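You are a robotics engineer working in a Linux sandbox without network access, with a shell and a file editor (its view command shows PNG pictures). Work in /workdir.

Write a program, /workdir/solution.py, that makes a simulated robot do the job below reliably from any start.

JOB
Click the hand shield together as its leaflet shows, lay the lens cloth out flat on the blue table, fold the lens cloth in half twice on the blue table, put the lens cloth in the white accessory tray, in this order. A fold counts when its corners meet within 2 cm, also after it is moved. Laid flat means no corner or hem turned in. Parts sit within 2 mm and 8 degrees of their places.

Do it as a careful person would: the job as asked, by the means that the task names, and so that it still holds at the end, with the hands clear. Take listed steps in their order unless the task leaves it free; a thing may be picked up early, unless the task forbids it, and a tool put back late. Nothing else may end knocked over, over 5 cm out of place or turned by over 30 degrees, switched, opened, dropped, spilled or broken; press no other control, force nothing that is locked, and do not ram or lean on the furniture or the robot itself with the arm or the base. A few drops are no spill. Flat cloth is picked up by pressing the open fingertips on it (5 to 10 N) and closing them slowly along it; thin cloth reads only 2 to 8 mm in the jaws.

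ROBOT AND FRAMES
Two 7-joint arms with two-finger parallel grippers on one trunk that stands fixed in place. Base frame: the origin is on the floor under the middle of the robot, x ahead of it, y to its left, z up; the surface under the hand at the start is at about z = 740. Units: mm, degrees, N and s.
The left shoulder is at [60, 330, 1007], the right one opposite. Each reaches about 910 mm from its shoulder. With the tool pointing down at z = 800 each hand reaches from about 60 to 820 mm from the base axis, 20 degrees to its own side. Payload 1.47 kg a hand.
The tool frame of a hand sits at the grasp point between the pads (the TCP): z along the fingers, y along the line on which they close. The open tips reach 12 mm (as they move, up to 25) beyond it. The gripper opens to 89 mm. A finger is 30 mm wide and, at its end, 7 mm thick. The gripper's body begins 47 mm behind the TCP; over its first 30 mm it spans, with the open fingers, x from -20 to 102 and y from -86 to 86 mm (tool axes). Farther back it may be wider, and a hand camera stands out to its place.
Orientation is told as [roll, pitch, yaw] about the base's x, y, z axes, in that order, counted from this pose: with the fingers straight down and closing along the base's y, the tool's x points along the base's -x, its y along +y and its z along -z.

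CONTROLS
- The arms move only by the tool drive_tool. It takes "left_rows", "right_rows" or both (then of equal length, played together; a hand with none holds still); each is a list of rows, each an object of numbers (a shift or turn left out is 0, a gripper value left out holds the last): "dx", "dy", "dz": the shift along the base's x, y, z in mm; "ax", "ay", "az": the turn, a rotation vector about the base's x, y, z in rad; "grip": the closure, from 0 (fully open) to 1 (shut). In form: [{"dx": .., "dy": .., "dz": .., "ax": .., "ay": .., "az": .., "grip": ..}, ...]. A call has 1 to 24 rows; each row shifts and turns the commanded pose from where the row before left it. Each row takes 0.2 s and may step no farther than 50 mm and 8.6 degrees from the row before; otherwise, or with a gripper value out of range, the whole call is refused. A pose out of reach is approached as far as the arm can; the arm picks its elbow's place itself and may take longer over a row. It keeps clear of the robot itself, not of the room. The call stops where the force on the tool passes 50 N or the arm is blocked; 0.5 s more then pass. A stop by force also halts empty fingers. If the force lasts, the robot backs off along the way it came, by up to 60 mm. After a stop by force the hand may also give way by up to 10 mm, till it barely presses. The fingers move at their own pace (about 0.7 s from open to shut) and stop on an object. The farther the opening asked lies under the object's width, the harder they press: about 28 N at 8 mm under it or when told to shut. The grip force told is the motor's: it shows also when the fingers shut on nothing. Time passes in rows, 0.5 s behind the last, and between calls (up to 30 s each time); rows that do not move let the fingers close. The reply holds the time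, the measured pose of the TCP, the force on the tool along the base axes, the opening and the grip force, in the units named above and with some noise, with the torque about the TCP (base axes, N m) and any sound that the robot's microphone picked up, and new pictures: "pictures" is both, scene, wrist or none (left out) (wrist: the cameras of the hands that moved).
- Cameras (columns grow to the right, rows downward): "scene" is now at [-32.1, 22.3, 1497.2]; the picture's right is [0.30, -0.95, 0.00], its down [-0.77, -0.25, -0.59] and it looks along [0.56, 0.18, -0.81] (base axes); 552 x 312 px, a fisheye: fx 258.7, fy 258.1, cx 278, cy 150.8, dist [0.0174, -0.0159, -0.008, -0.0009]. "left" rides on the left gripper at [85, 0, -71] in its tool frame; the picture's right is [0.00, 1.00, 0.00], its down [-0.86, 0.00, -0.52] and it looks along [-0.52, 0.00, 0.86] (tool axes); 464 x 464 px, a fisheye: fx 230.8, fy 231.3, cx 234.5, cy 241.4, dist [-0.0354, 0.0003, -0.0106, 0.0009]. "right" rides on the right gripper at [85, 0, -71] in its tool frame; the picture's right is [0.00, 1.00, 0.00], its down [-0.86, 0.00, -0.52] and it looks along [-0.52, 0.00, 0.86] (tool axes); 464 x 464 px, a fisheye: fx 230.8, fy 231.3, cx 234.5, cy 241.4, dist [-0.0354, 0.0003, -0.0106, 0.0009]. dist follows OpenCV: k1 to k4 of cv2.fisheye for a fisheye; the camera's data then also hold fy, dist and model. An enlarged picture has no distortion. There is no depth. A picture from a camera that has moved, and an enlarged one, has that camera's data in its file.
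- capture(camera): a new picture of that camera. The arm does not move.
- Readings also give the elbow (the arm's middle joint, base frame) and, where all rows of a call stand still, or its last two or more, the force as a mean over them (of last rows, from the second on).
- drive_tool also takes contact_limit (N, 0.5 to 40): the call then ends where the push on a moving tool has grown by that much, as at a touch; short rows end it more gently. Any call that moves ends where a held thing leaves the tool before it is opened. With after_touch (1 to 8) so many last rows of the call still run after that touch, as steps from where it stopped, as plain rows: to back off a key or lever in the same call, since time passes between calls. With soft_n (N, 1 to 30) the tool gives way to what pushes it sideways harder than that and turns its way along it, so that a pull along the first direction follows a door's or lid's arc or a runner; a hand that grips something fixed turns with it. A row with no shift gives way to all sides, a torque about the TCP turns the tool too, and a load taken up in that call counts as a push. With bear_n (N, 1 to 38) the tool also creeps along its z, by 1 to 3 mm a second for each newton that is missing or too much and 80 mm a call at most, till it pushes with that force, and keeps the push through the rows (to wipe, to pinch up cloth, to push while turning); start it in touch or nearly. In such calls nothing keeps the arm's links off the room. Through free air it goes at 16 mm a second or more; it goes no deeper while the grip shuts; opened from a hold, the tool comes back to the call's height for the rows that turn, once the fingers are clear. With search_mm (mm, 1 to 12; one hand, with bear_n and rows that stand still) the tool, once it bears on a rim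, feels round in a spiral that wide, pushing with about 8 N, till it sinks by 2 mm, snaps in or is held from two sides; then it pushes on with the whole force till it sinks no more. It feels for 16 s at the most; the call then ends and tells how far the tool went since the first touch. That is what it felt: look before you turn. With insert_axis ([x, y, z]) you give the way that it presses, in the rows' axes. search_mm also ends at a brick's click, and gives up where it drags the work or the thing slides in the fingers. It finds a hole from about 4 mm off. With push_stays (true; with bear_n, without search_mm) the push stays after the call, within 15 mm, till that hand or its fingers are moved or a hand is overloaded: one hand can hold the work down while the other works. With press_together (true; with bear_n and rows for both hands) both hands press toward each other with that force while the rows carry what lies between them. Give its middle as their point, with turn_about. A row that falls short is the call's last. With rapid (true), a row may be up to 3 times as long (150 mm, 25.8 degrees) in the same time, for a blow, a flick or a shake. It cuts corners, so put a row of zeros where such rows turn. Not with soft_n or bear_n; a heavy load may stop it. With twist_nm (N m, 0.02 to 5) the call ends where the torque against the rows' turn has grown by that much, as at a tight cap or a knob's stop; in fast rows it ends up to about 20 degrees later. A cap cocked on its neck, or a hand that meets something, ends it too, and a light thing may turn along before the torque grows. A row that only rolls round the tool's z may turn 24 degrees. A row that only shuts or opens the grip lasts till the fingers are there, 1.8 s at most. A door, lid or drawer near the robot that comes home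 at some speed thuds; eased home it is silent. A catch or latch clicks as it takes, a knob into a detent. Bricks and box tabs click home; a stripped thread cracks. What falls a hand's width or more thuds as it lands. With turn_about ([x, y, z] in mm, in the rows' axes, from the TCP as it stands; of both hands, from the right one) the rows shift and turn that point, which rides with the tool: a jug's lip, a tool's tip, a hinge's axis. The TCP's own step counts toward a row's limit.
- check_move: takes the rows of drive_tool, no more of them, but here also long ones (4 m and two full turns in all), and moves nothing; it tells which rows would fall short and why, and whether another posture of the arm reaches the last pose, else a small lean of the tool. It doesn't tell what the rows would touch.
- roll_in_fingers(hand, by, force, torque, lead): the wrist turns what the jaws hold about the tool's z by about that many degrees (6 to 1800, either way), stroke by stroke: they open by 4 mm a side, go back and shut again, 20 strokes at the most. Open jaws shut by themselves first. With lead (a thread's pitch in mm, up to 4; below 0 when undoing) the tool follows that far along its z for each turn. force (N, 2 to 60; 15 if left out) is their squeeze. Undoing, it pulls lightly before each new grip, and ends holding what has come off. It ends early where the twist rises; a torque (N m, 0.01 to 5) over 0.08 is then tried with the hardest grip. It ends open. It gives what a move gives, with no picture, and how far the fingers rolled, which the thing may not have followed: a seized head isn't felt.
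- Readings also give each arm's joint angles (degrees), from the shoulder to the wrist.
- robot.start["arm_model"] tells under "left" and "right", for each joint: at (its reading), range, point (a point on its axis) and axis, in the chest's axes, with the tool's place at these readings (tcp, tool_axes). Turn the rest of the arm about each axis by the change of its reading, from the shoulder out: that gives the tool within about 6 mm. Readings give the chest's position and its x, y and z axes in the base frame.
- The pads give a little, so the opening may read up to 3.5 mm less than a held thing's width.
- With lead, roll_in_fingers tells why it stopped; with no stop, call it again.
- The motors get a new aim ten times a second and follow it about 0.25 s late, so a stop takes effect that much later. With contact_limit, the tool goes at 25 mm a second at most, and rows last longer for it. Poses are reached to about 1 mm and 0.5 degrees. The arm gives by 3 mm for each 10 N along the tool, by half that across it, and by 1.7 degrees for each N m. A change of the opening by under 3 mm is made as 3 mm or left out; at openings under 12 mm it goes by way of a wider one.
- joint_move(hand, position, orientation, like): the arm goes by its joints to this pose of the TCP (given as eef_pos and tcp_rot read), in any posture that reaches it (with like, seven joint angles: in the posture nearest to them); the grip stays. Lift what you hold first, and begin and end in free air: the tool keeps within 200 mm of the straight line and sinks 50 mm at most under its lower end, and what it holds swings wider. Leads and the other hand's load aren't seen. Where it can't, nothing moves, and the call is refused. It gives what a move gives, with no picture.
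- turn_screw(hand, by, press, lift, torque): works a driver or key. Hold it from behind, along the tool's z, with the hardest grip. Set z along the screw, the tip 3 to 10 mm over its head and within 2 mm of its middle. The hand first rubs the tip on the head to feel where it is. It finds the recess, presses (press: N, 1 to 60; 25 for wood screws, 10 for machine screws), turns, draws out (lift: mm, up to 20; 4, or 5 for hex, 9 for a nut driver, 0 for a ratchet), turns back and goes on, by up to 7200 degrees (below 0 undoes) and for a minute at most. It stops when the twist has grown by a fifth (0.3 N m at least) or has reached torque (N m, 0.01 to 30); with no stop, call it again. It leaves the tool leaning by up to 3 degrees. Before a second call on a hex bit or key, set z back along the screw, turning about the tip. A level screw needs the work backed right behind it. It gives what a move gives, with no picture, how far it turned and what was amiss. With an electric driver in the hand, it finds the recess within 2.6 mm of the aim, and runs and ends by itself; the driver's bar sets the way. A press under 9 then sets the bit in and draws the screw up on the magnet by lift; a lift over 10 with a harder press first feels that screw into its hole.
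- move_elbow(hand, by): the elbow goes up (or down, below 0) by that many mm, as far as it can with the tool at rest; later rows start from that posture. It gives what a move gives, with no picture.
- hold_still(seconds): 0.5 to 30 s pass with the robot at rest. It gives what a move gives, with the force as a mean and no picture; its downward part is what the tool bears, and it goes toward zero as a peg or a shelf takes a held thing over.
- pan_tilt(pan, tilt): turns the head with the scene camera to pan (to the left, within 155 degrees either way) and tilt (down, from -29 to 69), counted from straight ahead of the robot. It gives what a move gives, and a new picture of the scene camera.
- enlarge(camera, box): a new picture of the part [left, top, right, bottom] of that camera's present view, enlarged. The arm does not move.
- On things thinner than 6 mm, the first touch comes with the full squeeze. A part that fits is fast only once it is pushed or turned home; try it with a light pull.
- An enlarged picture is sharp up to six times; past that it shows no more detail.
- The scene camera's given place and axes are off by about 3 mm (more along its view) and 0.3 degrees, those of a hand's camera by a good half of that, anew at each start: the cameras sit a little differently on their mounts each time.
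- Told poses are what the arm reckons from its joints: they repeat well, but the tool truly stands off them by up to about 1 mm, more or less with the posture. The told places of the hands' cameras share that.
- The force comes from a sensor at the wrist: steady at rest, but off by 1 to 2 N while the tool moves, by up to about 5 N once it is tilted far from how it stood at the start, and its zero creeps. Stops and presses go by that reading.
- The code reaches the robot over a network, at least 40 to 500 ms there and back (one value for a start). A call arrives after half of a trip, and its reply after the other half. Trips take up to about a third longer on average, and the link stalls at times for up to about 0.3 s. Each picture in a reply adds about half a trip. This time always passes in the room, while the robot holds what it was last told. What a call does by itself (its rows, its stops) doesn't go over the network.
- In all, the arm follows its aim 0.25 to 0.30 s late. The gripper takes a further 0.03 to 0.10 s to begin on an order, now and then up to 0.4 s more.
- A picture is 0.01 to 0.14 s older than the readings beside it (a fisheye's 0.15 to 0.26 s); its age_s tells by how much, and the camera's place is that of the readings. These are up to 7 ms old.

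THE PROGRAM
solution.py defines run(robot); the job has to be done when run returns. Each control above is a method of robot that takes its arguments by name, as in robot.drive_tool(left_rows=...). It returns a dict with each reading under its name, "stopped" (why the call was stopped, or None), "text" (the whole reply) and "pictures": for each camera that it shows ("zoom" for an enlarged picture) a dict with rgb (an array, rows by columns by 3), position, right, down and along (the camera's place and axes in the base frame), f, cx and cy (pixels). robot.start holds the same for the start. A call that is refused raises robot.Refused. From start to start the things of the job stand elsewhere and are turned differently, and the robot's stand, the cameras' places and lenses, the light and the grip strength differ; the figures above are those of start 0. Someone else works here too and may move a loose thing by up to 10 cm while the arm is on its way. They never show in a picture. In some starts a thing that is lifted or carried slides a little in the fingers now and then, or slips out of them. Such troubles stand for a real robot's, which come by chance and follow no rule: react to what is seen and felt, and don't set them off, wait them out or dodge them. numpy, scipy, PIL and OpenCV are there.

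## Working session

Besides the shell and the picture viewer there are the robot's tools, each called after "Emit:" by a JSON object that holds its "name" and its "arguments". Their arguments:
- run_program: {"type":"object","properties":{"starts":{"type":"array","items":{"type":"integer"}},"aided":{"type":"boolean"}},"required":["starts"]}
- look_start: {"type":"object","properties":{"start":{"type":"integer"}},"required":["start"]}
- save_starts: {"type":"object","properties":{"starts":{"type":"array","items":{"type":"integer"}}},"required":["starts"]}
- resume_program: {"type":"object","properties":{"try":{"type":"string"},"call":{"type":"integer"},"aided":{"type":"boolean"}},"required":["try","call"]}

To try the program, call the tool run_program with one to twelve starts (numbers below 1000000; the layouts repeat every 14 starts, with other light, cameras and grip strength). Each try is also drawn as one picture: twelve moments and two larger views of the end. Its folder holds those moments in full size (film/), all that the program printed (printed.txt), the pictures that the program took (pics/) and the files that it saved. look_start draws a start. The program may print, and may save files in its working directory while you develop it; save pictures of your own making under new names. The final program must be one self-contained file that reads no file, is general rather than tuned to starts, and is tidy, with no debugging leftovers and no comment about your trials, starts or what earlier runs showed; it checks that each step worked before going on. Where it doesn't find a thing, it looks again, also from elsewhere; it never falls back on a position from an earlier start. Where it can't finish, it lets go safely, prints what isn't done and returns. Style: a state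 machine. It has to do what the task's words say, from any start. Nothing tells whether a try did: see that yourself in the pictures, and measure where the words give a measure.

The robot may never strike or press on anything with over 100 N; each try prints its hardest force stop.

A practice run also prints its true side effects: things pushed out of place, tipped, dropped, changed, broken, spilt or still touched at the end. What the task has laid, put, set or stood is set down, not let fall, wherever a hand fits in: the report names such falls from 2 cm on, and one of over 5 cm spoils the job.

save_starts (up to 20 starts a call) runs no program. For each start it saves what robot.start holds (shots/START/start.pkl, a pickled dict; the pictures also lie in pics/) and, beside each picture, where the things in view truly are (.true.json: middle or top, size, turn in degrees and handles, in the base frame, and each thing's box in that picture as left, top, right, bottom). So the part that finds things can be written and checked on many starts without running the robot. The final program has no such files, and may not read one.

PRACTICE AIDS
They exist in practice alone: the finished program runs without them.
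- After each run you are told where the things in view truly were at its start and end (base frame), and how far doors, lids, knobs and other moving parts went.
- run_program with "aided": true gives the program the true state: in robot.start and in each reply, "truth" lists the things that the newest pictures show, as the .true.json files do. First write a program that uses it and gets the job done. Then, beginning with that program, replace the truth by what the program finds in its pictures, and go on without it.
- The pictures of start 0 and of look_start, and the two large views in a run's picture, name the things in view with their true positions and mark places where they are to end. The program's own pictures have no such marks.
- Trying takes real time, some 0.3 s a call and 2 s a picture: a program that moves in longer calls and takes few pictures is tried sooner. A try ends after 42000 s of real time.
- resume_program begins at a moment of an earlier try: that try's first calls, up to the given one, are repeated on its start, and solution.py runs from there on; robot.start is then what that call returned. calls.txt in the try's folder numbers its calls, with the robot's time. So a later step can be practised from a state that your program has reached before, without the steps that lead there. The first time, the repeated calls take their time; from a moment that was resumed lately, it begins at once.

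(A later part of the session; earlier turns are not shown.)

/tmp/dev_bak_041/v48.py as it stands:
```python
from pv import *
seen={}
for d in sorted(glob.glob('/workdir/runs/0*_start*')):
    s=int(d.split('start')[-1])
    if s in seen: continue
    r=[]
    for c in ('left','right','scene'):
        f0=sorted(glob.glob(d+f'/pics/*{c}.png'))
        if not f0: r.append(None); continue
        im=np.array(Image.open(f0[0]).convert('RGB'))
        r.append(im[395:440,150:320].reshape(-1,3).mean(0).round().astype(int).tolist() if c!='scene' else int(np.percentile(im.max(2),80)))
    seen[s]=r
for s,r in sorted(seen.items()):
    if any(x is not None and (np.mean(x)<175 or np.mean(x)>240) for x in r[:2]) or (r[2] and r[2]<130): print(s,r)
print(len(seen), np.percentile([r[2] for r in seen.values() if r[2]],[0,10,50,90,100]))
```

```bash
cd /workdir/dev && cat dbg.py; echo ------; cat e25.py; echo ------; cat e24.py; echo -----; cat v48.py; echo ----; cat v49.py
```

```text
# ---- development only
import os, pickle
def log(*a):
    with open('log.txt', 'a') as f: print(*a, file=f)
def keep(name, obj):
    pickle.dump(obj, open(name + '.pkl', 'wb'))
def truth(o, name):
    for t in o.get('truth') or []:
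        if t['name'] == name: return t
_note = Rig.note
def _n(self, r):
    _note(self, r)
    s = 't%.1f' % r.get('t', -1)
    for a in self.arms:
        k = np.r_[a.position * 8, a.opening, a.axes.ravel() * 50, a.force]
        if np.abs(getattr(a, '_k', 1e9) - k).max() > 1.5:
            a._k = k
            s += f" {a.name[0]} {a.reading('eef_pos')} {a.reading('tcp_rot')} F{a.reading('wrist_force')} T{a.reading('torque')} w{a.opening}/{a.reading('grasp_force')} J{[int(j) for j in a.reading('joint angles')]}".replace(', ', ',')
    known = ('t:', 'left_', 'right_', 'chest', 'head', 'pictures', 'left joints', 'right joints', 'stops so')
    extra = [l for l in r.get('text', '').split('\n') if not l.startswith(known)]
    log(s, str(r.get('stopped') or '')[:70], ' | '.join(l[:200] for l in extra if l != r.get('stopped')))
    return r
Rig.note = _n
SEEN = {'n': 0, 'truth': None}
def _cap(self, camera):
    r = self.robot.capture(camera=camera); SEEN['truth'] = r.get('truth'); return r['pictures'][camera]
def _enl(self, camera, box):
    r = self.robot.enlarge(camera=camera, box=box); SEEN['truth'] = r.get('truth'); return r['pictures']['zoom']
Rig.capture, Rig.enlarge = _cap, _enl
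_look = Arm.look
def _l(self, points=None):
    import inspect
    pic = _look(self, points); SEEN['n'] += 1
    names = [f.function for f in inspect.stack()[1:3]]; tag = '%03d_%s' % (SEEN['n'], names[1] if names[0] in ('look_down', 'see', 'look_over') else names[0])
    keep('p_' + tag, (pic, self.position, self.axes, self.opening, SEEN['truth']))
    log('  pic', tag, *[f"{t['name'].split()[1]}{t['centre']}y{t['yaw']}t{t['tilt']}".replace('.0', '').replace(', ', ',') for t in SEEN['truth'] or [] if any(k in t['name'] for k in ('glass', 'shield'))] if LOG_PARTS else [cloth_line(SEEN['truth'])])
    return pic
Arm.look = _l
LOG_PARTS = True
_fit = Model.fit
def _f(self, pic, pose, free=(0, 1, 5), reaches=(8, 4, 2, 1.5), front=np.inf):
    import inspect
    p, s = _fit(self, pic, pose, free, reaches, front)
    if inspect.stack()[1].function != 'locate':
        d = pose.inverse() @ p; log('    fit', self.name, np.round(p.origin, 1), 'yaw %.1f' % p.yaw, 'moved', np.round(d.origin, 2), np.round(np.degrees(rotvec(d.axes)), 1), 'share %.2f' % s)
    return p, s
Model.fit = _f
_loc = Model.locate
def _lc(self, pic, *guess):
    p, s = _loc(self, pic, *guess); log('    locate', self.name, np.round(p(self.size * UP / 2), 1), 'yaw %.1f tilt %.1f share %.2f' % (p.yaw, p.tilt, s)); return p, s
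Model.locate = _lc
def cloth_line(T):
    t = next((t for t in T or [] if t['name'] == 'lens cloth'), None)
    if not t: return ''
    k = np.array(t['own_corners']); k = (k - np.r_[SEEN.get('o', (0, 0)), 740]).round().astype(int)
    D = lambda i, j: length(k[i] - k[j])
    return 'cloth %s top %d open %.2f pairs %d %d | %d %d all %d' % (str(k.tolist()).replace(', ', ','), t['top_z'] - 740, t['lies_open'], D(0, 1), D(2, 3), D(1, 2), D(3, 0), max(D(i, j) for i in range(4) for j in range(i)))
def ct(rig, tag):
    log('  ct', tag, cloth_line(rig.last.get('truth')))
def peek(rig, tag, xy, h=150):
    pic = SEEN.get('scene') or rig.capture('scene'); SEEN['scene'] = pic
    rig.enlarge('scene', box_round(pic, np.r_[square(xy, 180, TABLE), square(xy, 160, TABLE + h)])); log('  peek', tag, cloth_line(SEEN['truth']))
import traceback
def _wrap_method(cls, name, after=None):
    f = getattr(cls, name)
    def g(self, *a, **k):
        r = f(self, *a, **k); after(self, r, *a, **k); return r
    setattr(cls, name, g)
def _shape_line(self, r):
    s = '  shape t%.0f area %.2f' % (self.rig.last['t'], self.shape.area / SIDE ** 2)
    if self.corners is not None:
        s += ' rect %s size %s misfit %s' % (str(np.round(self.corners - self.zone.origin).astype(int).tolist()).replace(', ', ','), np.round(measures(self.corners)), np.round(self.shape.misfit(self.corners)))
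    log(s)
_wrap_method(Cloth, 'survey', _shape_line)
_wrap_method(Cloth, 'stretch', lambda s, r: log('  stretch', round(s.span), round(r)))
for _m in ('trail', 'comb', 'hang', 'stow'):
    _wrap_method(Cloth, _m, (lambda m: lambda s, r, *a, **k: ct(s.rig, m))(_m))
def _zone(self, r, *a):
    SEEN['o'] = self.origin; log('zone', self.origin)
_wrap_method(Zone, '__init__', _zone)
_pinch, _hem, _rub, _shut = pinch, hem_near, rub, shut
def pinch(places, opening):
    r = _pinch(places, opening); log('  pinch', opening, *['%s%s=%.1f/%.0f' % (a.name[0], np.round(p[:2] - SEEN.get('o', 0)).astype(int), a.opening, a.reading('grasp_force')) for a, p in places.items()]); return r
def shut(arms):
    t = arms[0].rig.last['t']; _shut(arms); log('  shut %.1fs' % (arms[0].rig.last['t'] - t), *['%s=%.1f/%.0f' % (a.name[0], a.opening, a.reading('grasp_force')) for a in arms])
def hem_near(pic, p, w):
    r = _hem(pic, p, w); log('  hem moved %.1f' % ((r - p) @ w)); return r
def rub(arm, place, opening, shift, spin=0.0):
    log('  rub', np.round(place[:2] - SEEN['o']), np.round(shift), round(spin)); return _rub(arm, place, opening, shift, spin)
def _state(name):
    f = getattr(Job, name)
    def g(self):
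        global LOG_PARTS
        LOG_PARTS = name.upper() in SHIELD_STATES
        log('==', name.upper(), 't%.0f' % self.rig.last['t'])
        try: return f(self)
        except (Trouble, self.rig.robot.Refused) as e:
            log('!!', str(e)[:150]); raise
        except Exception as e:
            log('!! CRASH', traceback.format_exc()); raise Trouble('crash')
    setattr(Job, name, g)
for _s in State:
    if _s is not State.DONE: _state(_s.name.lower())
def corner_shot(cloth, k, off):
    L, c = cloth.left, cloth.corners[k]; axes = tool(270)
    L.travel(at(c + off, TABLE + 150) - axes @ CAMERA_IN_TOOL, axes); L.look(square(c - 0.25 * np.array(off), 38, TABLE))
_cal = calibrate
def calibrate(arm):
    _cal(arm); log('calib', arm.name, np.round(arm.eye - CAMERA_IN_TOOL, 1), np.round(arm.gains, 2))
------
CAP = 930
import json, random
def true_k(rig):
    t = truth(rig.last, 'lens cloth')
    return None if not t else np.array(t['own_corners'], float)
def note_k(job, tag, **more):
    rig = job.rig; rig.drive({rig.left: STILL[:1]}); k = true_k(rig)
    if k is None: return
    k = k[job.ids] - np.r_[job.cloth.zone.origin, 740]; c = job.cloth.corners
    rec = dict(tag=tag, t=rig.last['t'], pic=SEEN['n'], k=k.tolist(), rect=None if c is None else (c - job.cloth.zone.origin).tolist(),
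               misfit=None if c is None else [float(m) for m in job.cloth.shape.misfit(c)], **more)
    with open('fold.jsonl', 'a') as f: print(json.dumps(rec), file=f)
    log('  K', tag, k.round().astype(int).tolist(), 'all %.0f' % max(length(a - b) for a in k for b in k), more)
class Trial(Job):
    def fold_once(self):
        rig, cloth = self.rig, self.cloth
        rig.drive({rig.left: STILL[:1]}); k = true_k(rig); c = k[:, :2].mean(0)
        self.ids = [int(np.argmax((k[:, :2] - c) @ heading(a))) for a in (-135, 135, -45, 45)]  # top near, top far, low near, low far
        note_k(self, 'flat')
        try: return Job.fold_once(self)
        finally: note_k(self, 'strip', ok=bool(cloth.halved))
    def fold_again(self):
        rig, cloth = self.rig, self.cloth
        def hang(way, v):
            cloth.both([cloth.lifted(25)], 80); rig.drive({rig.left: STILL})
            rig.left.look(square(tip_of(rig.left)[:2] + [0, 5], 60, TABLE + 15)); note_k(self, 'lifted', w=[a.opening for a in (rig.right, rig.left)], g=[a.reading('grasp_force') for a in (rig.right, rig.left)])
            cloth.both([cloth.lifted(-15)], 80)
            del cloth.hang
            r = cloth.hang(way, v); note_k(self, 'hung', w=[a.opening for a in (rig.right, rig.left)]); return r
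        cloth.hang = hang
        try: r = Job.fold_again(self)
        finally:
            cloth.__dict__.pop('hang', None); note_k(self, 'packet', ok=bool(cloth.quartered))
        corner_shot(cloth, 1, (-50, 50)); corner_shot(cloth, 3, (10, 70))
        return r
    def stow_cloth(self):
        cloth = self.cloth; how = random.Random(os.getcwd() + str(self.rig.last['t'])).choice([(27, 46), (19, 32)])
        cloth.stow = lambda: Cloth.stow(cloth, *how)
        try: Job.stow_cloth(self)
        finally: note_k(self, 'stowed', how=how, ok=self.cloth_steps == 4)
        corner_shot(cloth, 3, (20, 20))
        return State.JUDGE_CLOTH if self.rig.last['t'] < CAP - 260 else State.RETURN_TRAY
    def spread_cloth(self):
        if self.rig.last['t'] > CAP - 170: return State.RETURN_TRAY
        return Job.spread_cloth(self)
def run(robot):
    global PATIENCE
    PATIENCE = CAP
    Trial(robot).run()
------
CAP = 680
import json, random
def true_k(rig):
    t = truth(rig.last, 'lens cloth')
    return None if not t else np.array(t['own_corners'], float)
class ClothOnly(Job):
    def next_part(self): return State.MAKE_ROOM
    def survey_board(self):
        self.shield.survey(); return State.MAKE_ROOM
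    def fold_once(self):
        log('== FOLD_ONCE t%.0f' % self.rig.last['t'])
        rig, cloth = self.rig, self.cloth; self.passes = []
        rig.drive({rig.left: STILL[:1]}); k = true_k(rig); c = k[:, :2].mean(0)
        self.ids = [int(np.argmax((k[:, :2] - c) @ heading(a))) for a in (-135, 135, -45, 45)]  # top near, top far, low near, low far
        cloth.fold_once(); cloth.survey(); rig.drive({rig.left: STILL[:1]}); k = true_k(rig)[self.ids]
        log('  fold1 top-low near', k[0] - k[2], 'far', k[1] - k[3], 'halved', cloth.halved)
        if cloth.corners is None or cloth.shape.area > 0.62 * SIDE ** 2 or measures(cloth.corners)[0] < 270: raise Trouble('no strip')
        corner_shot(cloth, 1, (-50, 50)); corner_shot(cloth, 2, (50, 50))
        return State.FOLD_AGAIN
    def fold_again(self):
        log('== FOLD_AGAIN t%.0f' % self.rig.last['t'])
        try: return self.trials()
        except Trouble as e:
            log('!!', e); raise
        except Exception:
            log('!! CRASH', traceback.format_exc()); raise Trouble('crash')
    def trials(self):
        rig, cloth = self.rig, self.cloth; R, L = rig.right, rig.left
        rnd = random.Random(os.getcwd() + str(rig.last['t']))
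        for cells in (15, 12, 9):
            if cells < 15: cloth.survey()
            if cloth.corners is None: raise Trouble('no strip')
            a, b = cloth.shape.middles(cloth.corners); C = cloth.corners; fwd = unit(C[3] - C[0]); line = -across(fwd); way = bearing(line)
            back = cells * 16.55 - measures(C)[0] / 2
            a, b = a - back * fwd, b - back * fwd
            a, b = [cloth.shape.outline[np.argmin(np.linalg.norm(cloth.shape.outline - p, axis=1))] @ line * line + p @ fwd * fwd for p in (a, b)]
            p = dict(cells=cells, method=rnd.choice(['sim', 'tent', 'tent', 'tent', 'tent', 'cross', 'notch']), way=way, a=a.tolist(), b=b.tolist(), opening=40, inset=5, lean=-12, lift=0)
            if p['method'] == 'tent': p.update(lift=rnd.choice([15, 30, 45]), inset=rnd.choice([5, 5, 18, 30]), lean=rnd.choice([-12, -3]), opening=rnd.choice([40, 40, 45]))
            p['inO'] = max(14, cloth.zone(0, 60)[1] - a[1])
            pr = footing(R, a + p['inO'] * line, way + 180, 47)
            if p['method'] == 'cross': follow({L: [shifted(footing(L, b, way + 180, 3), dz=130)]}, opening=40)
            else: follow({R: [shifted(pr, dz=110)], L: [shifted(footing(L, b, way + 180, 3), dz=130)]}, opening=40)
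            def look():
                follow({L: [shifted(footing(L, b, way + 180, 3), dz=30)]}, opening=40); L.drive(STILL[:1])
                with suppress(Trouble): return hems(L.look(square(b, 30, TABLE)), b, line)
                return b, -1
            hem, p['bare'] = look(); p['K0'] = true_k(rig)[self.ids].tolist()
            if length(hem - b) < 9: b = hem
            if p['method'] == 'cross':
                pl = stance(at(b - 30 * line, TABLE), way + 90); p['close'] = rnd.choice([14, 22])
                follow({L: [shifted(pl, dz=40)]}, opening=44); settle({L: pl}, 44); press([L], 8)
                L.drive([{'grip': grip_for(44 - p['close'])}, {}]); L.move(L.aim + 30 * UP); p['bare2'] = look()[1]
                follow({R: [shifted(pr, dz=110)]}, opening=40)
            if p['method'] == 'notch':
                pinch({L: footing(L, b - 8 * line, way + 180, -12)}, 36); p['w_notch'] = L.opening
                L.move(L.aim + at(-14 * line, -4), speed=50); L.move(opening=40); L.move(L.aim + 30 * UP); p['bare2'] = look()[1]
            pl = footing(L, b - p['inset'] * line, way + 180, p['lean']); rig.drive({L: STILL[:1]}); p['K1'] = true_k(rig)[self.ids].tolist()
            if p['method'] == 'tent':
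                follow({L: [shifted(pl, dz=35)]}, opening=p['opening'])
                pinch({R: pr}, 40); h = p['lift']; reach = length(b - a) - p['inO']
                R.drive(R.rows(R.aim + at((reach - math.sqrt(reach ** 2 - (h + 16) ** 2)) * line, h - 8), speed=80) + STILL[:1]); p['K2'] = true_k(rig)[self.ids].tolist()
                L.look(square(b - 25 * line, 50, TABLE))
                pinch({L: pl}, p['opening'])
            else: pinch({R: pr, L: pl}, 40)
            p['w'] = [R.opening, L.opening]
            with suppress(Slip):
                follow({R: [shifted(pr, dz=35)], L: [shifted(pl, dz=35)]}, 80); rig.drive({R: STILL, L: STILL})
            p.update(K3=true_k(rig)[self.ids].tolist(), w3=[R.opening, L.opening], g3=[R.reading('grasp_force'), L.reading('grasp_force')], tipL=tip_of(L).tolist(), tipR=tip_of(R).tolist())
            L.look(square(b - 10 * line, 60, TABLE + 15))
            with open('pinch.jsonl', 'a') as f: print(json.dumps(p), file=f)
            log('  trial', cells, p['method'], p['w3'])
            if cells > 9:
                with suppress(Slip):
                    follow({R: [shifted(pr, dz=4)], L: [shifted(pl, dz=4)]}, 80); press([R, L], 6)
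                rig.drive({arm: [{'grip': grip_for(50)}, {}] for arm in (R, L)}, bear_n=6, insert_axis=[0, 0, -1])
                rig.drive({arm: arm.rows(arm.aim + 60 * UP) for arm in (R, L)}); cloth.clear_right()
        follow({R: [shifted(pr, dz=12)], L: [shifted(pl, dz=12)]}, 80)
        grip = cloth.hang(way, 55); log('  jaws', R.opening, L.opening)
        cloth.both([cloth.crease(grip, 130, 55, 26), cloth.crease(grip, 178, 55, 11)], 110)
        let_go(rig.arms); cloth.clear_right(); cloth.survey(); rig.drive({L: STILL[:1]})
        log('  fold2', (true_k(rig)[self.ids] - np.r_[cloth.zone.origin, 740]).round().tolist())
        return State.JUDGE_CLOTH
def run(robot):
    global PATIENCE
    PATIENCE = CAP - 90
    ClothOnly(robot).run()
-----
import sys
from pv import *
def lines(plan):
    c = plan.rgb.astype(np.float32)
    s = 0.45 / plan.step
    xx, yy, xy = (ndimage.gaussian_filter(c, (s, s, 0), order=o) for o in ((2, 0, 0), (0, 2, 0), (1, 1, 0)))
    return (np.abs(xx + yy) / 2 + np.hypot((xx - yy) / 2, xy)).sum(2)
ims=[]
for spec in sys.argv[2:]:
    pic,pos,axes,op,T,o,f=load(spec); K=corners_of(T)
    c=on_plane(pic, np.array(pic['rgb'].shape[1::-1]) / 2, TABLE)[:2]
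    P=Plan(pic,c,38,TABLE+3,0.25); E=lines(P); M=ndimage.binary_erosion(~blue(P.rgb)&P.seen,iterations=6)
    n=np.median(E[M]); print(spec,n,np.percentile(E[M],[80,90,95]))
    im=np.dstack([np.clip(255-E/n*255/8,0,255).astype(np.uint8)]*3); im[E>3*n,0]=255
    for i, k in enumerate(K):
        q = P.cell(on_plane(pic, project(pic, k), TABLE + 3)).astype(int); cv2.circle(im, tuple(map(int, q)), 3, [(255, 200, 0), (0, 200, 0), (0, 0, 255), (200, 0, 200)][i], -1)
    cv2.putText(im,spec,(3,14),0,0.45,(0,0,255),1); ims.append(im)
tile(ims,int(sys.argv[1]))
----
import json,glob,re,sys,numpy as np
from scipy.spatial.transform import Rotation
DOWN=np.diag([-1.,1,-1])
def parse(l,h):
    m=re.search(r' '+h+r' (\[\S+\]) (\[\S+\]) F(\[\S+\]) T(\[\S+\]) w([\d.]+)/([\d.]+)',l)
    return m and [np.array(json.loads(m[i])) for i in range(1,7)]
def balance(L,n,h):
    rows=[parse(l,h) for l in L[max(0,n-12):n] if l.startswith('t')]; rows=[r for r in rows if r]
    air,pr,sh=rows[-3:]
    A=Rotation.from_euler('xyz',pr[1],degrees=True).as_matrix()@DOWN
    F=pr[2]-air[2]; T=1000*(pr[3]-air[3]); y=A[:,1].copy(); y[2]=0; y/=np.linalg.norm(y); y*=np.sign(y[0]); line=np.array([-y[1],y[0],0])
    hgt=740-pr[0][2]
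    return (hgt*(F@y)-T@line)/F[2],F[2],np.degrees(np.arcsin(A[2,1]*np.sign(A[0,1])))
if __name__=='__main__':
  for f in sorted(glob.glob('runs/041_start14[4-7]/log.txt')):
    L=open(f).read().split('\n')
    for n,l in enumerate(L):
        if l.startswith('  K strip'):
            k=next(i for i in range(n,len(L)) if L[i].startswith('  shut')); h=next(x for x in L[n:] if 'K hung' in x)
            print(f[9:17],'left e %.0f F %.1f tilt %.1f'%balance(L,k,'l'),'| right e %.0f F %.1f tilt %.1f'%balance(L,k,'r'),re.search(r'all \d+',h)[0])
  for f in sorted(glob.glob('runs/040_*/pinch.jsonl')):
    L=open(f.replace('pinch.jsonl','log.txt')).read().split('\n'); P=[json.loads(l) for l in open(f)]
    for p,n in zip(P,[n for n,l in enumerate(L) if l.startswith('  trial')]):
        k=max(i for i in range(n) if L[i].startswith('  pinch'))-1
        w=np.radians(p['way']); fwd=np.array([np.sin(w),-np.cos(w)]); D=(np.array(p['K3'])-np.array(p.get('K2',p['K1'])))[:,:2]@fwd
        try: print(f[9:17],p['cells'],p['method'],'left e %.0f F %.1f tilt %.1f'%balance(L,k,'l'),'T %.0f %.0f  L %.0f %.0f'%tuple(D),p['w3'][1])
        except Exception as e: print(e)
```

```bash
cd /workdir/dev && sed -n 1,330p core.py | grep -v '^\s*$' | head -300
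```

```text
import math
from collections import Counter
from contextlib import suppress
from enum import Enum
import cv2
import numpy as np
from scipy import interpolate, ndimage, optimize
from scipy.spatial.transform import Rotation
DOWN = np.diag([-1.0, 1.0, -1.0])
UP = np.array([0.0, 0.0, 1.0])
CAMERA_IN_TOOL = np.array([85.0, 0.0, -71.0])
STILL = [{}, {}]
TABLE = 740.0
class Trouble(Exception):
    """A step did not work."""
class Slip(Trouble):
    """What a hand held has left it."""
# ---------------------------------------------------------------- geometry
def unit(v):
    v = np.asarray(v, float)
    return v / max(np.linalg.norm(v), 1e-9)
def length(v):
    return float(np.linalg.norm(v))
def at(xy, z):
    return np.array([xy[0], xy[1], z], float)
def heading(degrees):
    return np.array([math.cos(math.radians(degrees)), math.sin(math.radians(degrees))])
def bearing(v):
    return math.degrees(math.atan2(v[1], v[0]))
def wrap(degrees, period=360.0):
    return (degrees + period / 2) % period - period / 2
def turn(axis, degrees):
    return Rotation.from_rotvec(unit(axis) * math.radians(degrees)).as_matrix()
def rotvec(matrix):
    return Rotation.from_matrix(matrix).as_rotvec()
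def tool(yaw, lean=0.0, toward=0.0):
    """Fingers down, turned by yaw, then leant so that they point toward a bearing."""
    return turn(at(heading(toward - 90), 0), lean) @ turn(UP, yaw) @ DOWN
def frame(along, closing):
    """The tool's axes from the way the fingers point and the line on which they close."""
    z = unit(along)
    y = unit(closing - z * np.dot(closing, z))
    return np.column_stack([np.cross(y, z), y, z])
def angles_of(axes):
    return [float(a) for a in Rotation.from_matrix(axes @ DOWN.T).as_euler("xyz", degrees=True)]
def grip_for(opening):
    return float(np.clip(1 - opening / 88.8, 0, 1))
class Pose:
    """Where a thing is: its origin and its axes."""
    def __init__(self, origin, axes=np.eye(3)):
        self.origin, self.axes = np.array(origin, float), axes
    @property
    def yaw(self):
        return bearing(self.axes[:, 0])
    @property
    def tilt(self):
        return math.degrees(math.acos(np.clip(self.axes[2, 2], -1, 1)))
    def __call__(self, points):
        return self.origin + np.asarray(points, float) @ self.axes.T
    def __matmul__(self, other):
        return Pose(self(other.origin), self.axes @ other.axes)
    def inverse(self):
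        return Pose(-self.origin @ self.axes, self.axes.T)
    def nudged(self, by):
        """Shifted (mm) and turned (degrees) along its own axes."""
        return self @ Pose(by[:3], Rotation.from_rotvec(by[3:], degrees=True).as_matrix())
def level(xy, z, yaw):
    return Pose(at(xy, z), turn(UP, yaw))
# ---------------------------------------------------------------- cameras
def project(pic, points):
    d = np.asarray(points, float) - pic["position"]
    x, y, z = d @ pic["right"], d @ pic["down"], d @ pic["along"]
    if pic.get("model") == "fisheye":
        r = np.maximum(np.hypot(x, y), 1e-9)
        t = np.arctan2(r, z)
        s = t * np.polyval(np.r_[pic["dist"][::-1], 1], t * t) / r
    else:
        s = 1 / np.maximum(z, 1e-6)
    return np.stack([pic["cx"] + pic["f"] * x * s, pic["cy"] + pic.get("fy", pic["f"]) * y * s], -1)
def rays(pic, pixels):
    pixels = np.asarray(pixels, float)
    x = (pixels[..., 0] - pic["cx"]) / pic["f"]
    y = (pixels[..., 1] - pic["cy"]) / pic.get("fy", pic["f"])
    z = np.ones_like(x)
    if pic.get("model") == "fisheye":
        r = np.maximum(np.hypot(x, y), 1e-9)
        t = r.copy()
        for _ in range(8):
            t = r / np.polyval(np.r_[pic["dist"][::-1], 1], np.minimum(t, 1.5) ** 2)
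        x, y, z = x * np.sin(t) / r, y * np.sin(t) / r, np.cos(t)
    d = x[..., None] * pic["right"] + y[..., None] * pic["down"] + z[..., None] * pic["along"]
    return d / np.linalg.norm(d, axis=-1, keepdims=True)
def on_plane(pic, pixels, z):
    d = rays(pic, pixels)
    return pic["position"] + d * ((z - pic["position"][2]) / d[..., 2])[..., None]
def mounted(pic, hand):
    """A hand camera's data with the tool at this pose."""
    return dict(pic, position=hand(CAMERA_IN_TOOL), right=hand.axes[:, 1],
                down=hand.axes @ [-0.856, 0, -0.517], along=hand.axes @ [-0.517, 0, 0.856])
def box_round(pic, points):
    """The part of the picture that holds these points."""
    pixels = project(pic, points)
    height, width = pic["rgb"].shape[:2]
    low = np.clip(pixels.min(0), 0, [width - 20, height - 20])
    high = np.clip(pixels.max(0), low + 20, [width, height])
    return [int(low[0]), int(low[1]), int(high[0]), int(high[1])]
def square(centre, half, z):
    return np.array([[centre[0] + a * half, centre[1] + b * half, z] for a in (-1, 0, 1) for b in (-1, 0, 1)])
class Plan:
    """A picture redrawn on a level plane as seen from above: rows run along x, columns along y."""
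    def __init__(self, pic, centre, half, z, step=1.0):
        self.pic, self.z, self.step = pic, z, step
        half = np.broadcast_to(half, 2)
        self.origin = np.asarray(centre[:2], float) - half
        i, j = np.mgrid[:int(2 * half[0] / step) + 1, :int(2 * half[1] / step) + 1]
        self.x, self.y = self.origin[0] + i * step, self.origin[1] + j * step
        pixels = project(pic, np.dstack([self.x, self.y, np.full(i.shape, z)])).astype(np.float32)
        height, width = pic["rgb"].shape[:2]
        self.seen = (pixels >= 0).all(2) & (pixels[..., 0] <= width - 1) & (pixels[..., 1] <= height - 1)
        self.rgb = cv2.remap(np.ascontiguousarray(pic["rgb"]), pixels[..., 0], pixels[..., 1], cv2.INTER_LINEAR)
    def place(self, cells):
        """Base x, y of (column, row) cells."""
        return self.origin + np.asarray(cells, float)[..., ::-1] * self.step
    def cell(self, xy):
        return ((np.asarray(xy, float)[..., :2] - self.origin) / self.step)[..., ::-1]
# ---------------------------------------------------------------- arms
class Kinematics:
    """The arm's own model: where the tool is for given joints, and the reverse."""
    def __init__(self, model, chest, chest_axes):
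        axes = np.array(chest_axes, float).T
        self.zero = np.radians(model["at"])
        self.limits = np.radians(model["range"])
        self.points = np.array(model["point"]) @ axes.T + chest
        self.axes = np.array([unit(axes @ a) for a in model["axis"]])
        self.tcp = axes @ model["tcp"] + chest
        self.tool = axes @ np.array(model["tool_axes"]).T
        self.shoulder = self.points[0]
    def forward(self, joints):
        spin, shift = np.eye(3), np.zeros(3)
        points, axes = [], []
        turns = Rotation.from_rotvec(self.axes * (joints - self.zero)[:, None]).as_matrix()
        for point, axis, step in zip(self.points, self.axes, turns):
            points.append(spin @ point + shift)
            axes.append(spin @ axis)
            shift = shift + spin @ (point - step @ point)
            spin = spin @ step
        return spin @ self.tcp + shift, spin @ self.tool, np.array(points), np.array(axes)
    def solve(self, position, axes, seed):
        """Joints near the seed that reach the pose, or None."""
        joints = np.array(seed, float)
        for _ in range(60):
            p, r, points, joint_axes = self.forward(joints)
            error = np.r_[(position - p) / 300, rotvec(axes @ r.T)]
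            if length(error) < 1e-3:
                return joints
            jacobian = np.vstack([np.cross(joint_axes, p - points).T / 300, joint_axes.T])
            step = jacobian.T @ np.linalg.solve(jacobian @ jacobian.T + 2e-3 * np.eye(6), error)
            joints = joints + step * min(1, 0.4 / max(np.abs(step).max(), 1e-9))
        return None
    def margin(self, joints):
        """Degrees left to the nearest joint limit or to the stretched elbow."""
        room = np.minimum(joints - self.limits[:, 0], self.limits[:, 1] - joints)
        return float(min(np.degrees(room).min(), np.degrees(joints[3]) - 22))
    def posture(self, position, axes):
        """Elbow-up joints for the pose, or None."""
        reach = position - self.shoulder
        first = math.radians(bearing(reach)) * self.axes[0][2]
        best = None
        for last in (-2.0, 0.0, 2.0):
            joints = self.solve(position, axes, [first, 0.3, 0, 1.7, 0, 1.2, last])
            if joints is not None:
                joints[6] = wrap(joints[6], 2 * math.pi)
                cost = abs(joints[2]) + abs(joints[4])
                if self.margin(joints) > 0 and (best is None or cost < best[0]):
                    best = cost, joints
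        return None if best is None else best[1]
    def ease(self, hand):
        """The margin of the joints with the tool at this pose."""
        joints = self.posture(hand.origin, hand.axes)
        return -1.0 if joints is None else self.margin(joints)
class Arm:
    """One arm with its camera. It keeps track of the commanded pose, from which drive_tool's rows count."""
    def __init__(self, rig, name):
        start = rig.robot.start
        self.rig, self.name, self.side = rig, name, 1 if name == "left" else -1
        self.model = Kinematics(start["arm_model"][name], np.array(start["chest position"]), start["chest axes"])
        self.lens, self.eye, self.gains = None, CAMERA_IN_TOOL, np.ones(3)
        self.sync()
    def reading(self, key):
        return self.rig.last[f"{self.name}_{key}"]
    @property
    def position(self):
        return np.array(self.reading("eef_pos"), float)
    @property
    def axes(self):
        return Rotation.from_euler("xyz", self.reading("tcp_rot"), degrees=True).as_matrix() @ DOWN
    @property
    def pose(self):
        return Pose(self.position, self.axes)
    @property
    def joints(self):
        return np.radians(self.reading("joint angles"))
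    @property
    def opening(self):
        return float(self.reading("grip_width"))
    @property
    def force(self):
        return np.array(self.reading("wrist_force"), float)
    @property
    def torque(self):
        return 1000 * np.array(self.reading("torque"), float)
    def holds(self, width):
        return abs(self.opening - width) < 4.5 and self.reading("grasp_force") > 6
    @property
    def loaded(self):
        return self.opening > 15 and self.reading("grasp_force") > 6
    def sync(self):
        self.aim, self.aim_axes = self.position, self.axes
    def rows(self, position=None, axes=None, opening=None, speed=240.0, count=None):
        """Rows for a straight move from the commanded pose, which is moved on to its end."""
        position = self.aim if position is None else np.asarray(position, float)
        axes = self.aim_axes if axes is None else axes
        shift, spin = position - self.aim, rotvec(axes @ self.aim_axes.T)
        count = count or max(1, math.ceil(length(shift) / (0.2 * speed)), math.ceil(length(spin) / 0.145))
        row = dict(zip(("dx", "dy", "dz", "ax", "ay", "az"), map(float, np.r_[shift, spin] / count)))
        if opening is not None:
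            row["grip"] = grip_for(opening)
        self.aim, self.aim_axes = position.copy(), axes
        return [dict(row) for _ in range(count)]
    def drive(self, rows, **options):
        return self.rig.drive({self: rows}, **options)
    def move(self, position=None, axes=None, opening=None, speed=240.0, **options):
        return self.drive(self.rows(position, axes, opening, speed), **options)
    def home_in(self, goal):
        """Correct the command until the readings show the goal, along the tool's x."""
        for _ in range(3):
            way = goal.axes[:, 0]
            miss = (goal.origin - self.position) @ way
            if abs(miss) < 0.6:
                return
            self.drive(self.rows(self.aim + 0.7 * miss * way) + STILL)
    def feel(self, position, limit=4.0):
```

```bash
cd /workdir/dev && cat tray.py | grep -v '^\s*$'; cat t21.py; cat pv.py; grep -n -A28 '^class Plan' vis.py core.py | cut -d- -f3- | head -50
```

```text
# ---------------------------------------------------------------- the tray and the free part of the table
def unblue(rgb):
    r, _, b = shades(rgb)
    return np.minimum(r - b, 0)
def blue(rgb):
    r, g, b = shades(rgb)
    return (b > 1.25 * r + 4) & (b > g)
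def white(rgb):
    high, low = shades(rgb).max(0), shades(rgb).min(0)
    return (high - low < 0.2 * high) & (high > 90)
TRAY = Model("white tray", unblue, [slab(220, 220, 0, 30)])
class Zone:
    """The free part of the table: u counts from a finger's width inside its front edge, v from the left edge of the board."""
    def __init__(self, arm, shell):
        guess = shell.mean(0)[:2] + [-234, 114]
        for offset in ((140, 170), (110, 110), (150, 240)):
            plan = Plan(look_over(arm, guess + offset, 350), guess + [130, 120], 250, TABLE, 2.0)
            free = biggest(ndimage.binary_opening((blue(plan.rgb) | yellow(plan.rgb)) & plan.seen, iterations=2))
            if free.sum() * plan.step ** 2 > 70000:
                front = np.median(plan.x[free.argmax(0), 0][free.sum(0) > 100])
                beside = free.any(1) & (np.abs(plan.x[:, 0] - front - 200) < 140)
                edge_y = np.percentile(plan.y[0, free.argmax(1)][beside], 60)
                self.origin = np.array([front + 7, max(edge_y - 2, shell[:, 1].max() + 5)])
                if length(self.origin - guess) < 130:
                    return
        raise Trouble("the free part of the table is not in sight")
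    def __call__(self, u, v, height=None):
        return self.origin + [u, v] if height is None else at(self.origin + [u, v], TABLE + height)
class Tray:
    """The tray stands close to the cloth, so it is slid aside by its rim while the cloth is spread."""
    def __init__(self, rig, zone):
        self.arm, self.zone = rig.left, zone
        self.home = self.pose = None
        self.aside = level(zone(130, 512), TABLE, 0)
    def find(self):
        """Measure where the tray stands, and give the picture."""
        guess = self.zone(190, 440) if self.pose is None else self.pose.origin[:2]
        for offset in ((0, -40), (-40, 40), (20, -130)):
            pic = look_over(self.arm, guess + offset, 330)
            plan = Plan(pic, self.zone(230, 450), (228, 260), TABLE + 22, 2.0)
            off_leaflet = (plan.x < self.zone(375, 0)[0]) | (plan.y > self.zone(0, 330)[1])
            mask = biggest(ndimage.binary_opening(white(plan.rgb) & plan.seen & off_leaflet))
            if hull(mask).sum() * plan.step ** 2 > 30000:
                corners = oblong(plan, mask)
                rough = level(corners.mean(0), TABLE, wrap(bearing(corners[1] - corners[0]), 90))
                pose, share = TRAY.fit(pic, rough, reaches=(14, 8, 6))
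                if share > 0.6:
                    self.pose = pose
                    return pic
        raise Trouble("the tray is not in sight")
    def stands_at(self, goal):
        return length(self.pose.origin - goal.origin) < 12 and abs(wrap(self.pose.yaw - goal.yaw, 90)) < 7
    def slide_to(self, goal):
        """Take the tray by its right rim and slide it until it is seen to stand at the goal."""
        arm = self.arm
        for _ in range(4):
            self.find()
            if self.stands_at(goal):
                self.home = self.home or self.pose
                return
            grasp, release = (Pose(pose([0, -107.5, 38]), tool(pose.yaw + 180)) for pose in (self.pose, goal))
            arm.travel(grasp.origin + 90 * UP, grasp.axes, 36)
            arm.move(grasp.origin + 32 * UP)
            if not arm.feel(grasp.origin, 6.0):
                arm.move(opening=0)
            if 1.5 < arm.opening < 15:
                self.home = self.home or self.pose
                arm.move(release.origin, release.axes, speed=120)
                self.pose = goal
            arm.drive(arm.rows(opening=30) + arm.rows(arm.aim + 85 * UP))
        raise Trouble("the tray does not slide to its place")
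    def distance(self, points):
        """How far points lie outside the tray's rim, or inside it if below zero."""
        return np.abs((points - self.pose.origin[:2]) @ self.pose.axes[:2, :2]).max(-1) - TRAY.size[0] / 2
import sys, pickle; sys.path.insert(0,'/workdir'); sys.path.insert(0,'/workdir/dev')
import fake; from fake import *
S.corner_shot = S.peek
POLY = {}
def _plan(self, pic, centre, half, z, step=1.0):
    self.pic, self.z, self.step = pic, z, step; half = np.broadcast_to(half, 2); self.origin = np.asarray(centre[:2], float) - half
    i, j = np.mgrid[:int(2 * half[0] / step) + 1, :int(2 * half[1] / step) + 1]
    self.x, self.y = self.origin[0] + i * step, self.origin[1] + j * step; self.seen = np.ones(i.shape, bool)
    self.rgb = np.zeros(i.shape + (3,), np.uint8); self.rgb[:] = (90, 140, 210)
    cv2.fillPoly(self.rgb, [np.round(self.cell(np.array(POLY['p'], float) + POLY['o'])).astype(np.int32)], (230, 200, 60))
S.Plan.__init__ = _plan
S.hem_near = lambda pic, p, w: p
S.Tray.find = lambda self: S.look_over(self.arm, self.pose.origin[:2] + [0, -40], 330)
def sq(u, v, d, w, a): return [np.array([u, v]) + i * d / 2 * heading(a) + j * w / 2 * heading(a + 90) for i, j in ((-1, -1), (-1, 1), (1, 1), (1, -1))]
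only = sys.argv[2:]
for k in map(int, sys.argv[1].split(',')):
    f = Fake(k); f.grip = 2.0; f.o = np.r_[ZONES[k], 740]; rig = S.Rig(f); rig.note(f.reply()); rig.left.sync(); rig.right.sync()
    z = S.Zone.__new__(S.Zone); z.origin = POLY['o'] = S.SEEN['o'] = np.array(ZONES[k], float); T = S.Tray(rig, z); C = S.Cloth(rig, z, T)
    print('==== layout', k); rig.right.park()
    def step(name, poly, fn):
        if only and name not in only: return
        print('--', name)
        if poly is not None: POLY['p'] = poly; f.quiet = True; C.survey(); f.quiet = False
        fn()
    T.pose = level(z(265, 400), 740, -20); f.quiet = bool(only); T.slide_to(T.aside); f.quiet = False
    step('round', sq(140, 130, 90, 180, 10), lambda: (C.trail(False, None), POLY.update(p=[(25, 45), (150, 40), (260, 100), (130, 120)]), rig.left.move(rig.left.aim + [130, 100, 90]), C.take_tail(),
         POLY.update(p=[(300, 25), (300, 280), (60, 160)]), C.take_next_corner(), C.spread()))
    for comb in (False,):
        step('lay', sq(170, 160, 250, 280, -8), lambda: C.lay_back(comb))
    step('slide', sq(115, 180, 226, 290, 5), lambda: (print(C.spread_out, C.overhangs, C.placed), C.slide()))
    step('turn', sq(165, 175, 290, 265, 0), C.turn_round)
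    step('fold1', sq(168, 182, 293, 293, 3), lambda: (print(C.flat, C.placed), C.fold_once()))
    POLY['bare'] = [0, 6]; step('fold2', sq(160, 100, 300, 148, 7), lambda: (print(C.halved), C.fold_again()))
    step('stow', sq(123, 95, 150, 152, 0), lambda: (print(C.quartered), C.stow(), T.slide_to(level(z(265, 460), 740, 20))))
# plan views of saved looks: pv.py cols half step  run:start:picnum[@u,v] ...
import sys, glob, pickle, re; sys.path[:0] = ['/workdir', '/workdir/dev']
import solution as S; S.log = lambda *a: None
from solution import *
from PIL import Image
np.set_printoptions(suppress=True, precision=1, linewidth=200)
def zone_in(d):
    for l in open(d + '/log.txt'):
        if l.startswith('zone'): return np.array([float(x) for x in re.findall(r'[-\d.]+', l)])
    k = int(d.split('start')[-1]) % 14
    return np.array((320, 322.5) if k in (0, 2, 3, 6, 9, 10) else (370, 122.5) if k in (7, 11) else (370, 172.5))
def load(spec):
    r, s, n = spec.split(':'); d = f'/workdir/runs/{int(r):03d}_start{s}'
    f = glob.glob(f'{d}/p_{int(n):03d}_*.pkl')[0]; return (*pickle.load(open(f, 'rb')), zone_in(d), f)
def corners_of(T):
    t = next((t for t in T or [] if t['name'] == 'lens cloth'), None)
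    return None if t is None else np.array(t['own_corners'])
def view(spec, half, step, mark=True):
    spec, _, c = spec.partition('@'); pic, pos, axes, op, T, o, f = load(spec)
    if c == 'raw': im = cv2.resize(pic['rgb'], (int(2 * half / step) + 1,) * 2); P = None
    else:
        c = o + [float(x) for x in c.split(',')] if c else on_plane(pic, np.array(pic['rgb'].shape[1::-1]) / 2, TABLE)[:2] if pic.get('model') != 'fisheye' else o + [160, 170]
        P = Plan(pic, c, half, TABLE + 2, step); im = P.rgb.copy()
    K = corners_of(T)
    if mark and K is not None and P:
        for i, k in enumerate(K):
            q = P.cell(on_plane(pic, project(pic, k), TABLE + 2)).astype(int); cv2.circle(im, tuple(map(int, q)), 2, [(255, 0, 0), (0, 160, 0), (0, 0, 255), (200, 0, 200)][i], -1)
    if P: im = np.ascontiguousarray(im[::-1, ::-1])
    cv2.putText(im, spec, (3, 14), 0, 0.45, (0, 0, 0), 1); return im
def tile(ims, cols):
    h, w = max(i.shape[0] for i in ims), max(i.shape[1] for i in ims); out = np.zeros((-(-len(ims) // cols) * h, cols * w, 3), np.uint8)
    for n, im in enumerate(ims): out[n // cols * h:n // cols * h + im.shape[0], n % cols * w:n % cols * w + im.shape[1]] = im
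    Image.fromarray(out).save('/workdir/pics/m.png')
if __name__ == '__main__':
    tile([view(s, float(sys.argv[2]), float(sys.argv[3])) for s in sys.argv[4:]], int(sys.argv[1]))
core.py:166:class Plan:
    """A picture redrawn on a level plane as seen from above: rows run along x, columns along y."""

    def __init__(self, pic, centre, half, z, step=1.0):
        self.pic, self.z, self.step = pic, z, step
        half = np.broadcast_to(half, 2)
        self.origin = np.asarray(centre[:2], float) - half
        i, j = np.mgrid[:int(2 * half[0] / step) + 1, :int(2 * half[1] / step) + 1]
        self.x, self.y = self.origin[0] + i * step, self.origin[1] + j * step
        pixels = project(pic, np.dstack([self.x, self.y, np.full(i.shape, z)])).astype(np.float32)
        height, width = pic["rgb"].shape[:2]
        self.seen = (pixels >= 0).all(2) & (pixels[..., 0] <= width - 1) & (pixels[..., 1] <= height - 1)
        self.rgb = cv2.remap(np.ascontiguousarray(pic["rgb"]), pixels[..., 0], pixels[..., 1], cv2.INTER_LINEAR)

    def place(self, cells):
        """Base x, y of (column, row) cells."""
        return self.origin + np.asarray(cells, float)[..., ::-1] * self.step

    def cell(self, xy):
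        return ((np.asarray(xy, float)[..., :2] - self.origin) / self.step)[..., ::-1]


# ---------------------------------------------------------------- arms

class Kinematics:
    """The arm's own model: where the tool is for given joints, and the reverse."""

    def __init__(self, model, chest, chest_axes):
        axes = np.array(chest_axes, float).T
```

```bash
cd /workdir/dev && sed -n '/def feel/,$p' core.py | grep -v '^\s*$'; cat flow2.py | head -40
```

```text
    def feel(self, position, limit=4.0):
        """Move slowly; tells whether the tool touched something on the way."""
        return bool(self.move(position, speed=25, contact_limit=limit)["stopped"])
    def travel(self, position, axes, opening=None):
        """Go through free air to a pose, by the joints where a straight move would wind up the wrist."""
        position = np.asarray(position, float)
        goal = self.model.posture(position, axes)
        if goal is None:
            raise Trouble(f"the {self.name} hand does not reach {np.round(position)}")
        if np.abs(goal - self.joints)[[2, 4]].max() > 1.2 or not self.passable(position, axes):
            self.move(at(self.aim, max(self.aim[2], 910)))
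            self.aim, self.aim_axes = at(position, max(position[2], 910)), axes
            self.rig.call([self], "joint_move", hand=self.name, position=self.aim.tolist(),
                          orientation=angles_of(axes), like=np.degrees(goal).tolist())
            self.sync()
        self.drive(self.rows(position, axes, opening) + STILL)
    def passable(self, position, axes):
        """Whether the joints keep off their limits on the straight way to a pose."""
        joints, spin = self.joints, rotvec(axes @ self.aim_axes.T)
        count = max(1, math.ceil(length(position - self.aim) / 120), math.ceil(length(spin) / 0.5))
        for s in np.arange(1, count + 1) / count:
            joints = self.model.solve(self.aim + s * (position - self.aim),
                                      Rotation.from_rotvec(s * spin).as_matrix() @ self.aim_axes, joints)
            if joints is None or self.model.margin(joints) < 3:
                return False
        return True
    def park(self):
        self.travel([330, 480 * self.side, 1020], tool(180))
    def look(self, points=None):
        """A picture of the hand's camera, enlarged round the points if there are any."""
        if points is None:
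            pic = self.rig.capture(self.name)
        else:
            pic = self.rig.enlarge(self.name, box_round(mounted(self.lens, self.pose), points))
        return dict(pic, position=self.pose(self.eye), rgb=np.minimum(pic["rgb"] * self.gains, 255).astype(np.uint8))
class Rig:
    """The robot with its two arms and its latest readings."""
    def __init__(self, robot):
        self.robot, self.last, self.snapped = robot, robot.start, False
        self.arms = self.left, self.right = Arm(self, "left"), Arm(self, "right")
    def note(self, reply):
        self.last = {**self.last, **reply}
        self.snapped |= "snap" in reply["text"]
        return reply
    def call(self, arms, control, **arguments):
        """Use a control that moves these arms."""
        try:
            return self.note(getattr(self.robot, control)(**arguments))
        except self.robot.Refused as refusal:
            for arm in arms:
                arm.sync()
            raise Trouble(str(refusal)) from refusal
    def drive(self, plan, **options):
        """Play rows for one or both arms. Any stop but an expected touch is a Trouble."""
        count = max(len(rows) for rows in plan.values())
        plan = {arm: rows + [{}] * (count - len(rows)) for arm, rows in plan.items()}
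        for first in range(0, count, 24):
            part = {f"{arm.name}_rows": rows[first:first + 24] for arm, rows in plan.items()}
            reply = self.call(plan, "drive_tool", **part, **options)
            if reply["stopped"]:
                break
        for arm in plan:
            if reply["stopped"] or "bear_n" in options or length(arm.aim - arm.position) > 12 + length(arm.force):
                arm.sync()
        if reply["stopped"] and not ("contact_limit" in options and "changed by" in reply["stopped"]):
            raise (Slip if "left the tool" in reply["stopped"] else Trouble)(reply["stopped"])
        return reply
    def capture(self, camera):
        return self.robot.capture(camera=camera)["pictures"][camera]
    def enlarge(self, camera, box):
        return self.robot.enlarge(camera=camera, box=box)["pictures"]["zoom"]
import sys, glob, re
for d in sorted(glob.glob('/workdir/runs/%03d_start*' % int(sys.argv[1]))):
    L = [l for l in open(d + '/log.txt') if not re.match(r't[-\d]', l)]
    on, out, st, t0 = False, [], None, 0
    for l in L:
        if l.startswith('== MAKE_ROOM'): on = True; t0 = int(l.split('t')[-1])
        if not on: continue
        if l.startswith('=='):
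            st = l.split()[1]
            if st not in ('JUDGE_CLOTH', 'FREE_CLOTH', 'MAKE_ROOM', 'WITHDRAW', 'RETURN_TRAY'): out.append('%s@%d' % ({'SPREAD_CLOTH': 'SPR', 'LAY_BACK': 'LAY', 'TURN_CLOTH': 'TURN', 'SLIDE_CLOTH': 'sl', 'FOLD_ONCE': 'F1', 'FOLD_AGAIN': 'F2', 'STOW_CLOTH': 'STOW'}[st], int(l.split('t')[-1]) - t0))
        elif l.startswith('!!'): out.append('!' + ' '.join(l.split()[1:])[:22].replace(' ', '_'))
        elif l.startswith('  shape'):
            m = re.search(r'size \[ *([-\d.]+) +([-\d.]+) +([-\d.]+) *\] misfit \[ *([-\d.]+) +([-\d.]+) +([-\d.]+)', l)
            out.append('(%dx%d %d/%d/%d)' % tuple(int(float(m[i])) for i in (1, 2, 4, 5, 6)) if m else '(%s)' % l.split()[3])
    print(d[-3:], ' '.join(out))
```

```bash
cd /workdir && python3 dev/v48.py 4 41:144:59 41:146:83 41:146:86 41:147:52 2>&1 | tail; ls runs/041_start14[467]/ | grep -E 'corner|stow' 
```

```text
41:144:59 0.4064968 [0.6 1.2 4.2]
41:146:83 0.46615928 [0.8 1.4 3.4]
41:146:86 0.5942106 [ 1.7  6.7 11.3]
41:147:52 0.8588949 [2.  4.7 8. ]
p_039_take_corners.pkl
p_045_take_corners.pkl
p_047_take_corners.pkl
p_050_take_corners.pkl
p_051_take_corners.pkl
p_059_corner_shot.pkl
p_060_corner_shot.pkl
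p_070_take_corners.pkl
p_072_take_corners.pkl
p_074_take_corners.pkl
p_075_take_corners.pkl
p_078_take_corners.pkl
p_079_take_corners.pkl
p_082_take_corners.pkl
p_083_take_corners.pkl
p_086_take_corners.pkl
p_087_take_corners.pkl
p_040_take_corners.pkl
p_042_take_corners.pkl
p_045_take_corners.pkl
p_046_take_corners.pkl
p_062_take_corners.pkl
p_064_take_corners.pkl
p_066_take_corners.pkl
p_067_take_corners.pkl
p_070_take_corners.pkl
p_071_take_corners.pkl
p_074_take_corners.pkl
p_075_take_corners.pkl
p_083_corner_shot.pkl
p_084_corner_shot.pkl
p_086_corner_shot.pkl
p_032_take_corners.pkl
p_034_take_corners.pkl
p_036_take_corners.pkl
p_037_take_corners.pkl
p_040_take_corners.pkl
p_041_take_corners.pkl
p_043_take_corners.pkl
p_044_take_corners.pkl
p_052_corner_shot.pkl
p_053_corner_shot.pkl
p_058_take_corners.pkl
p_063_take_corners.pkl
```

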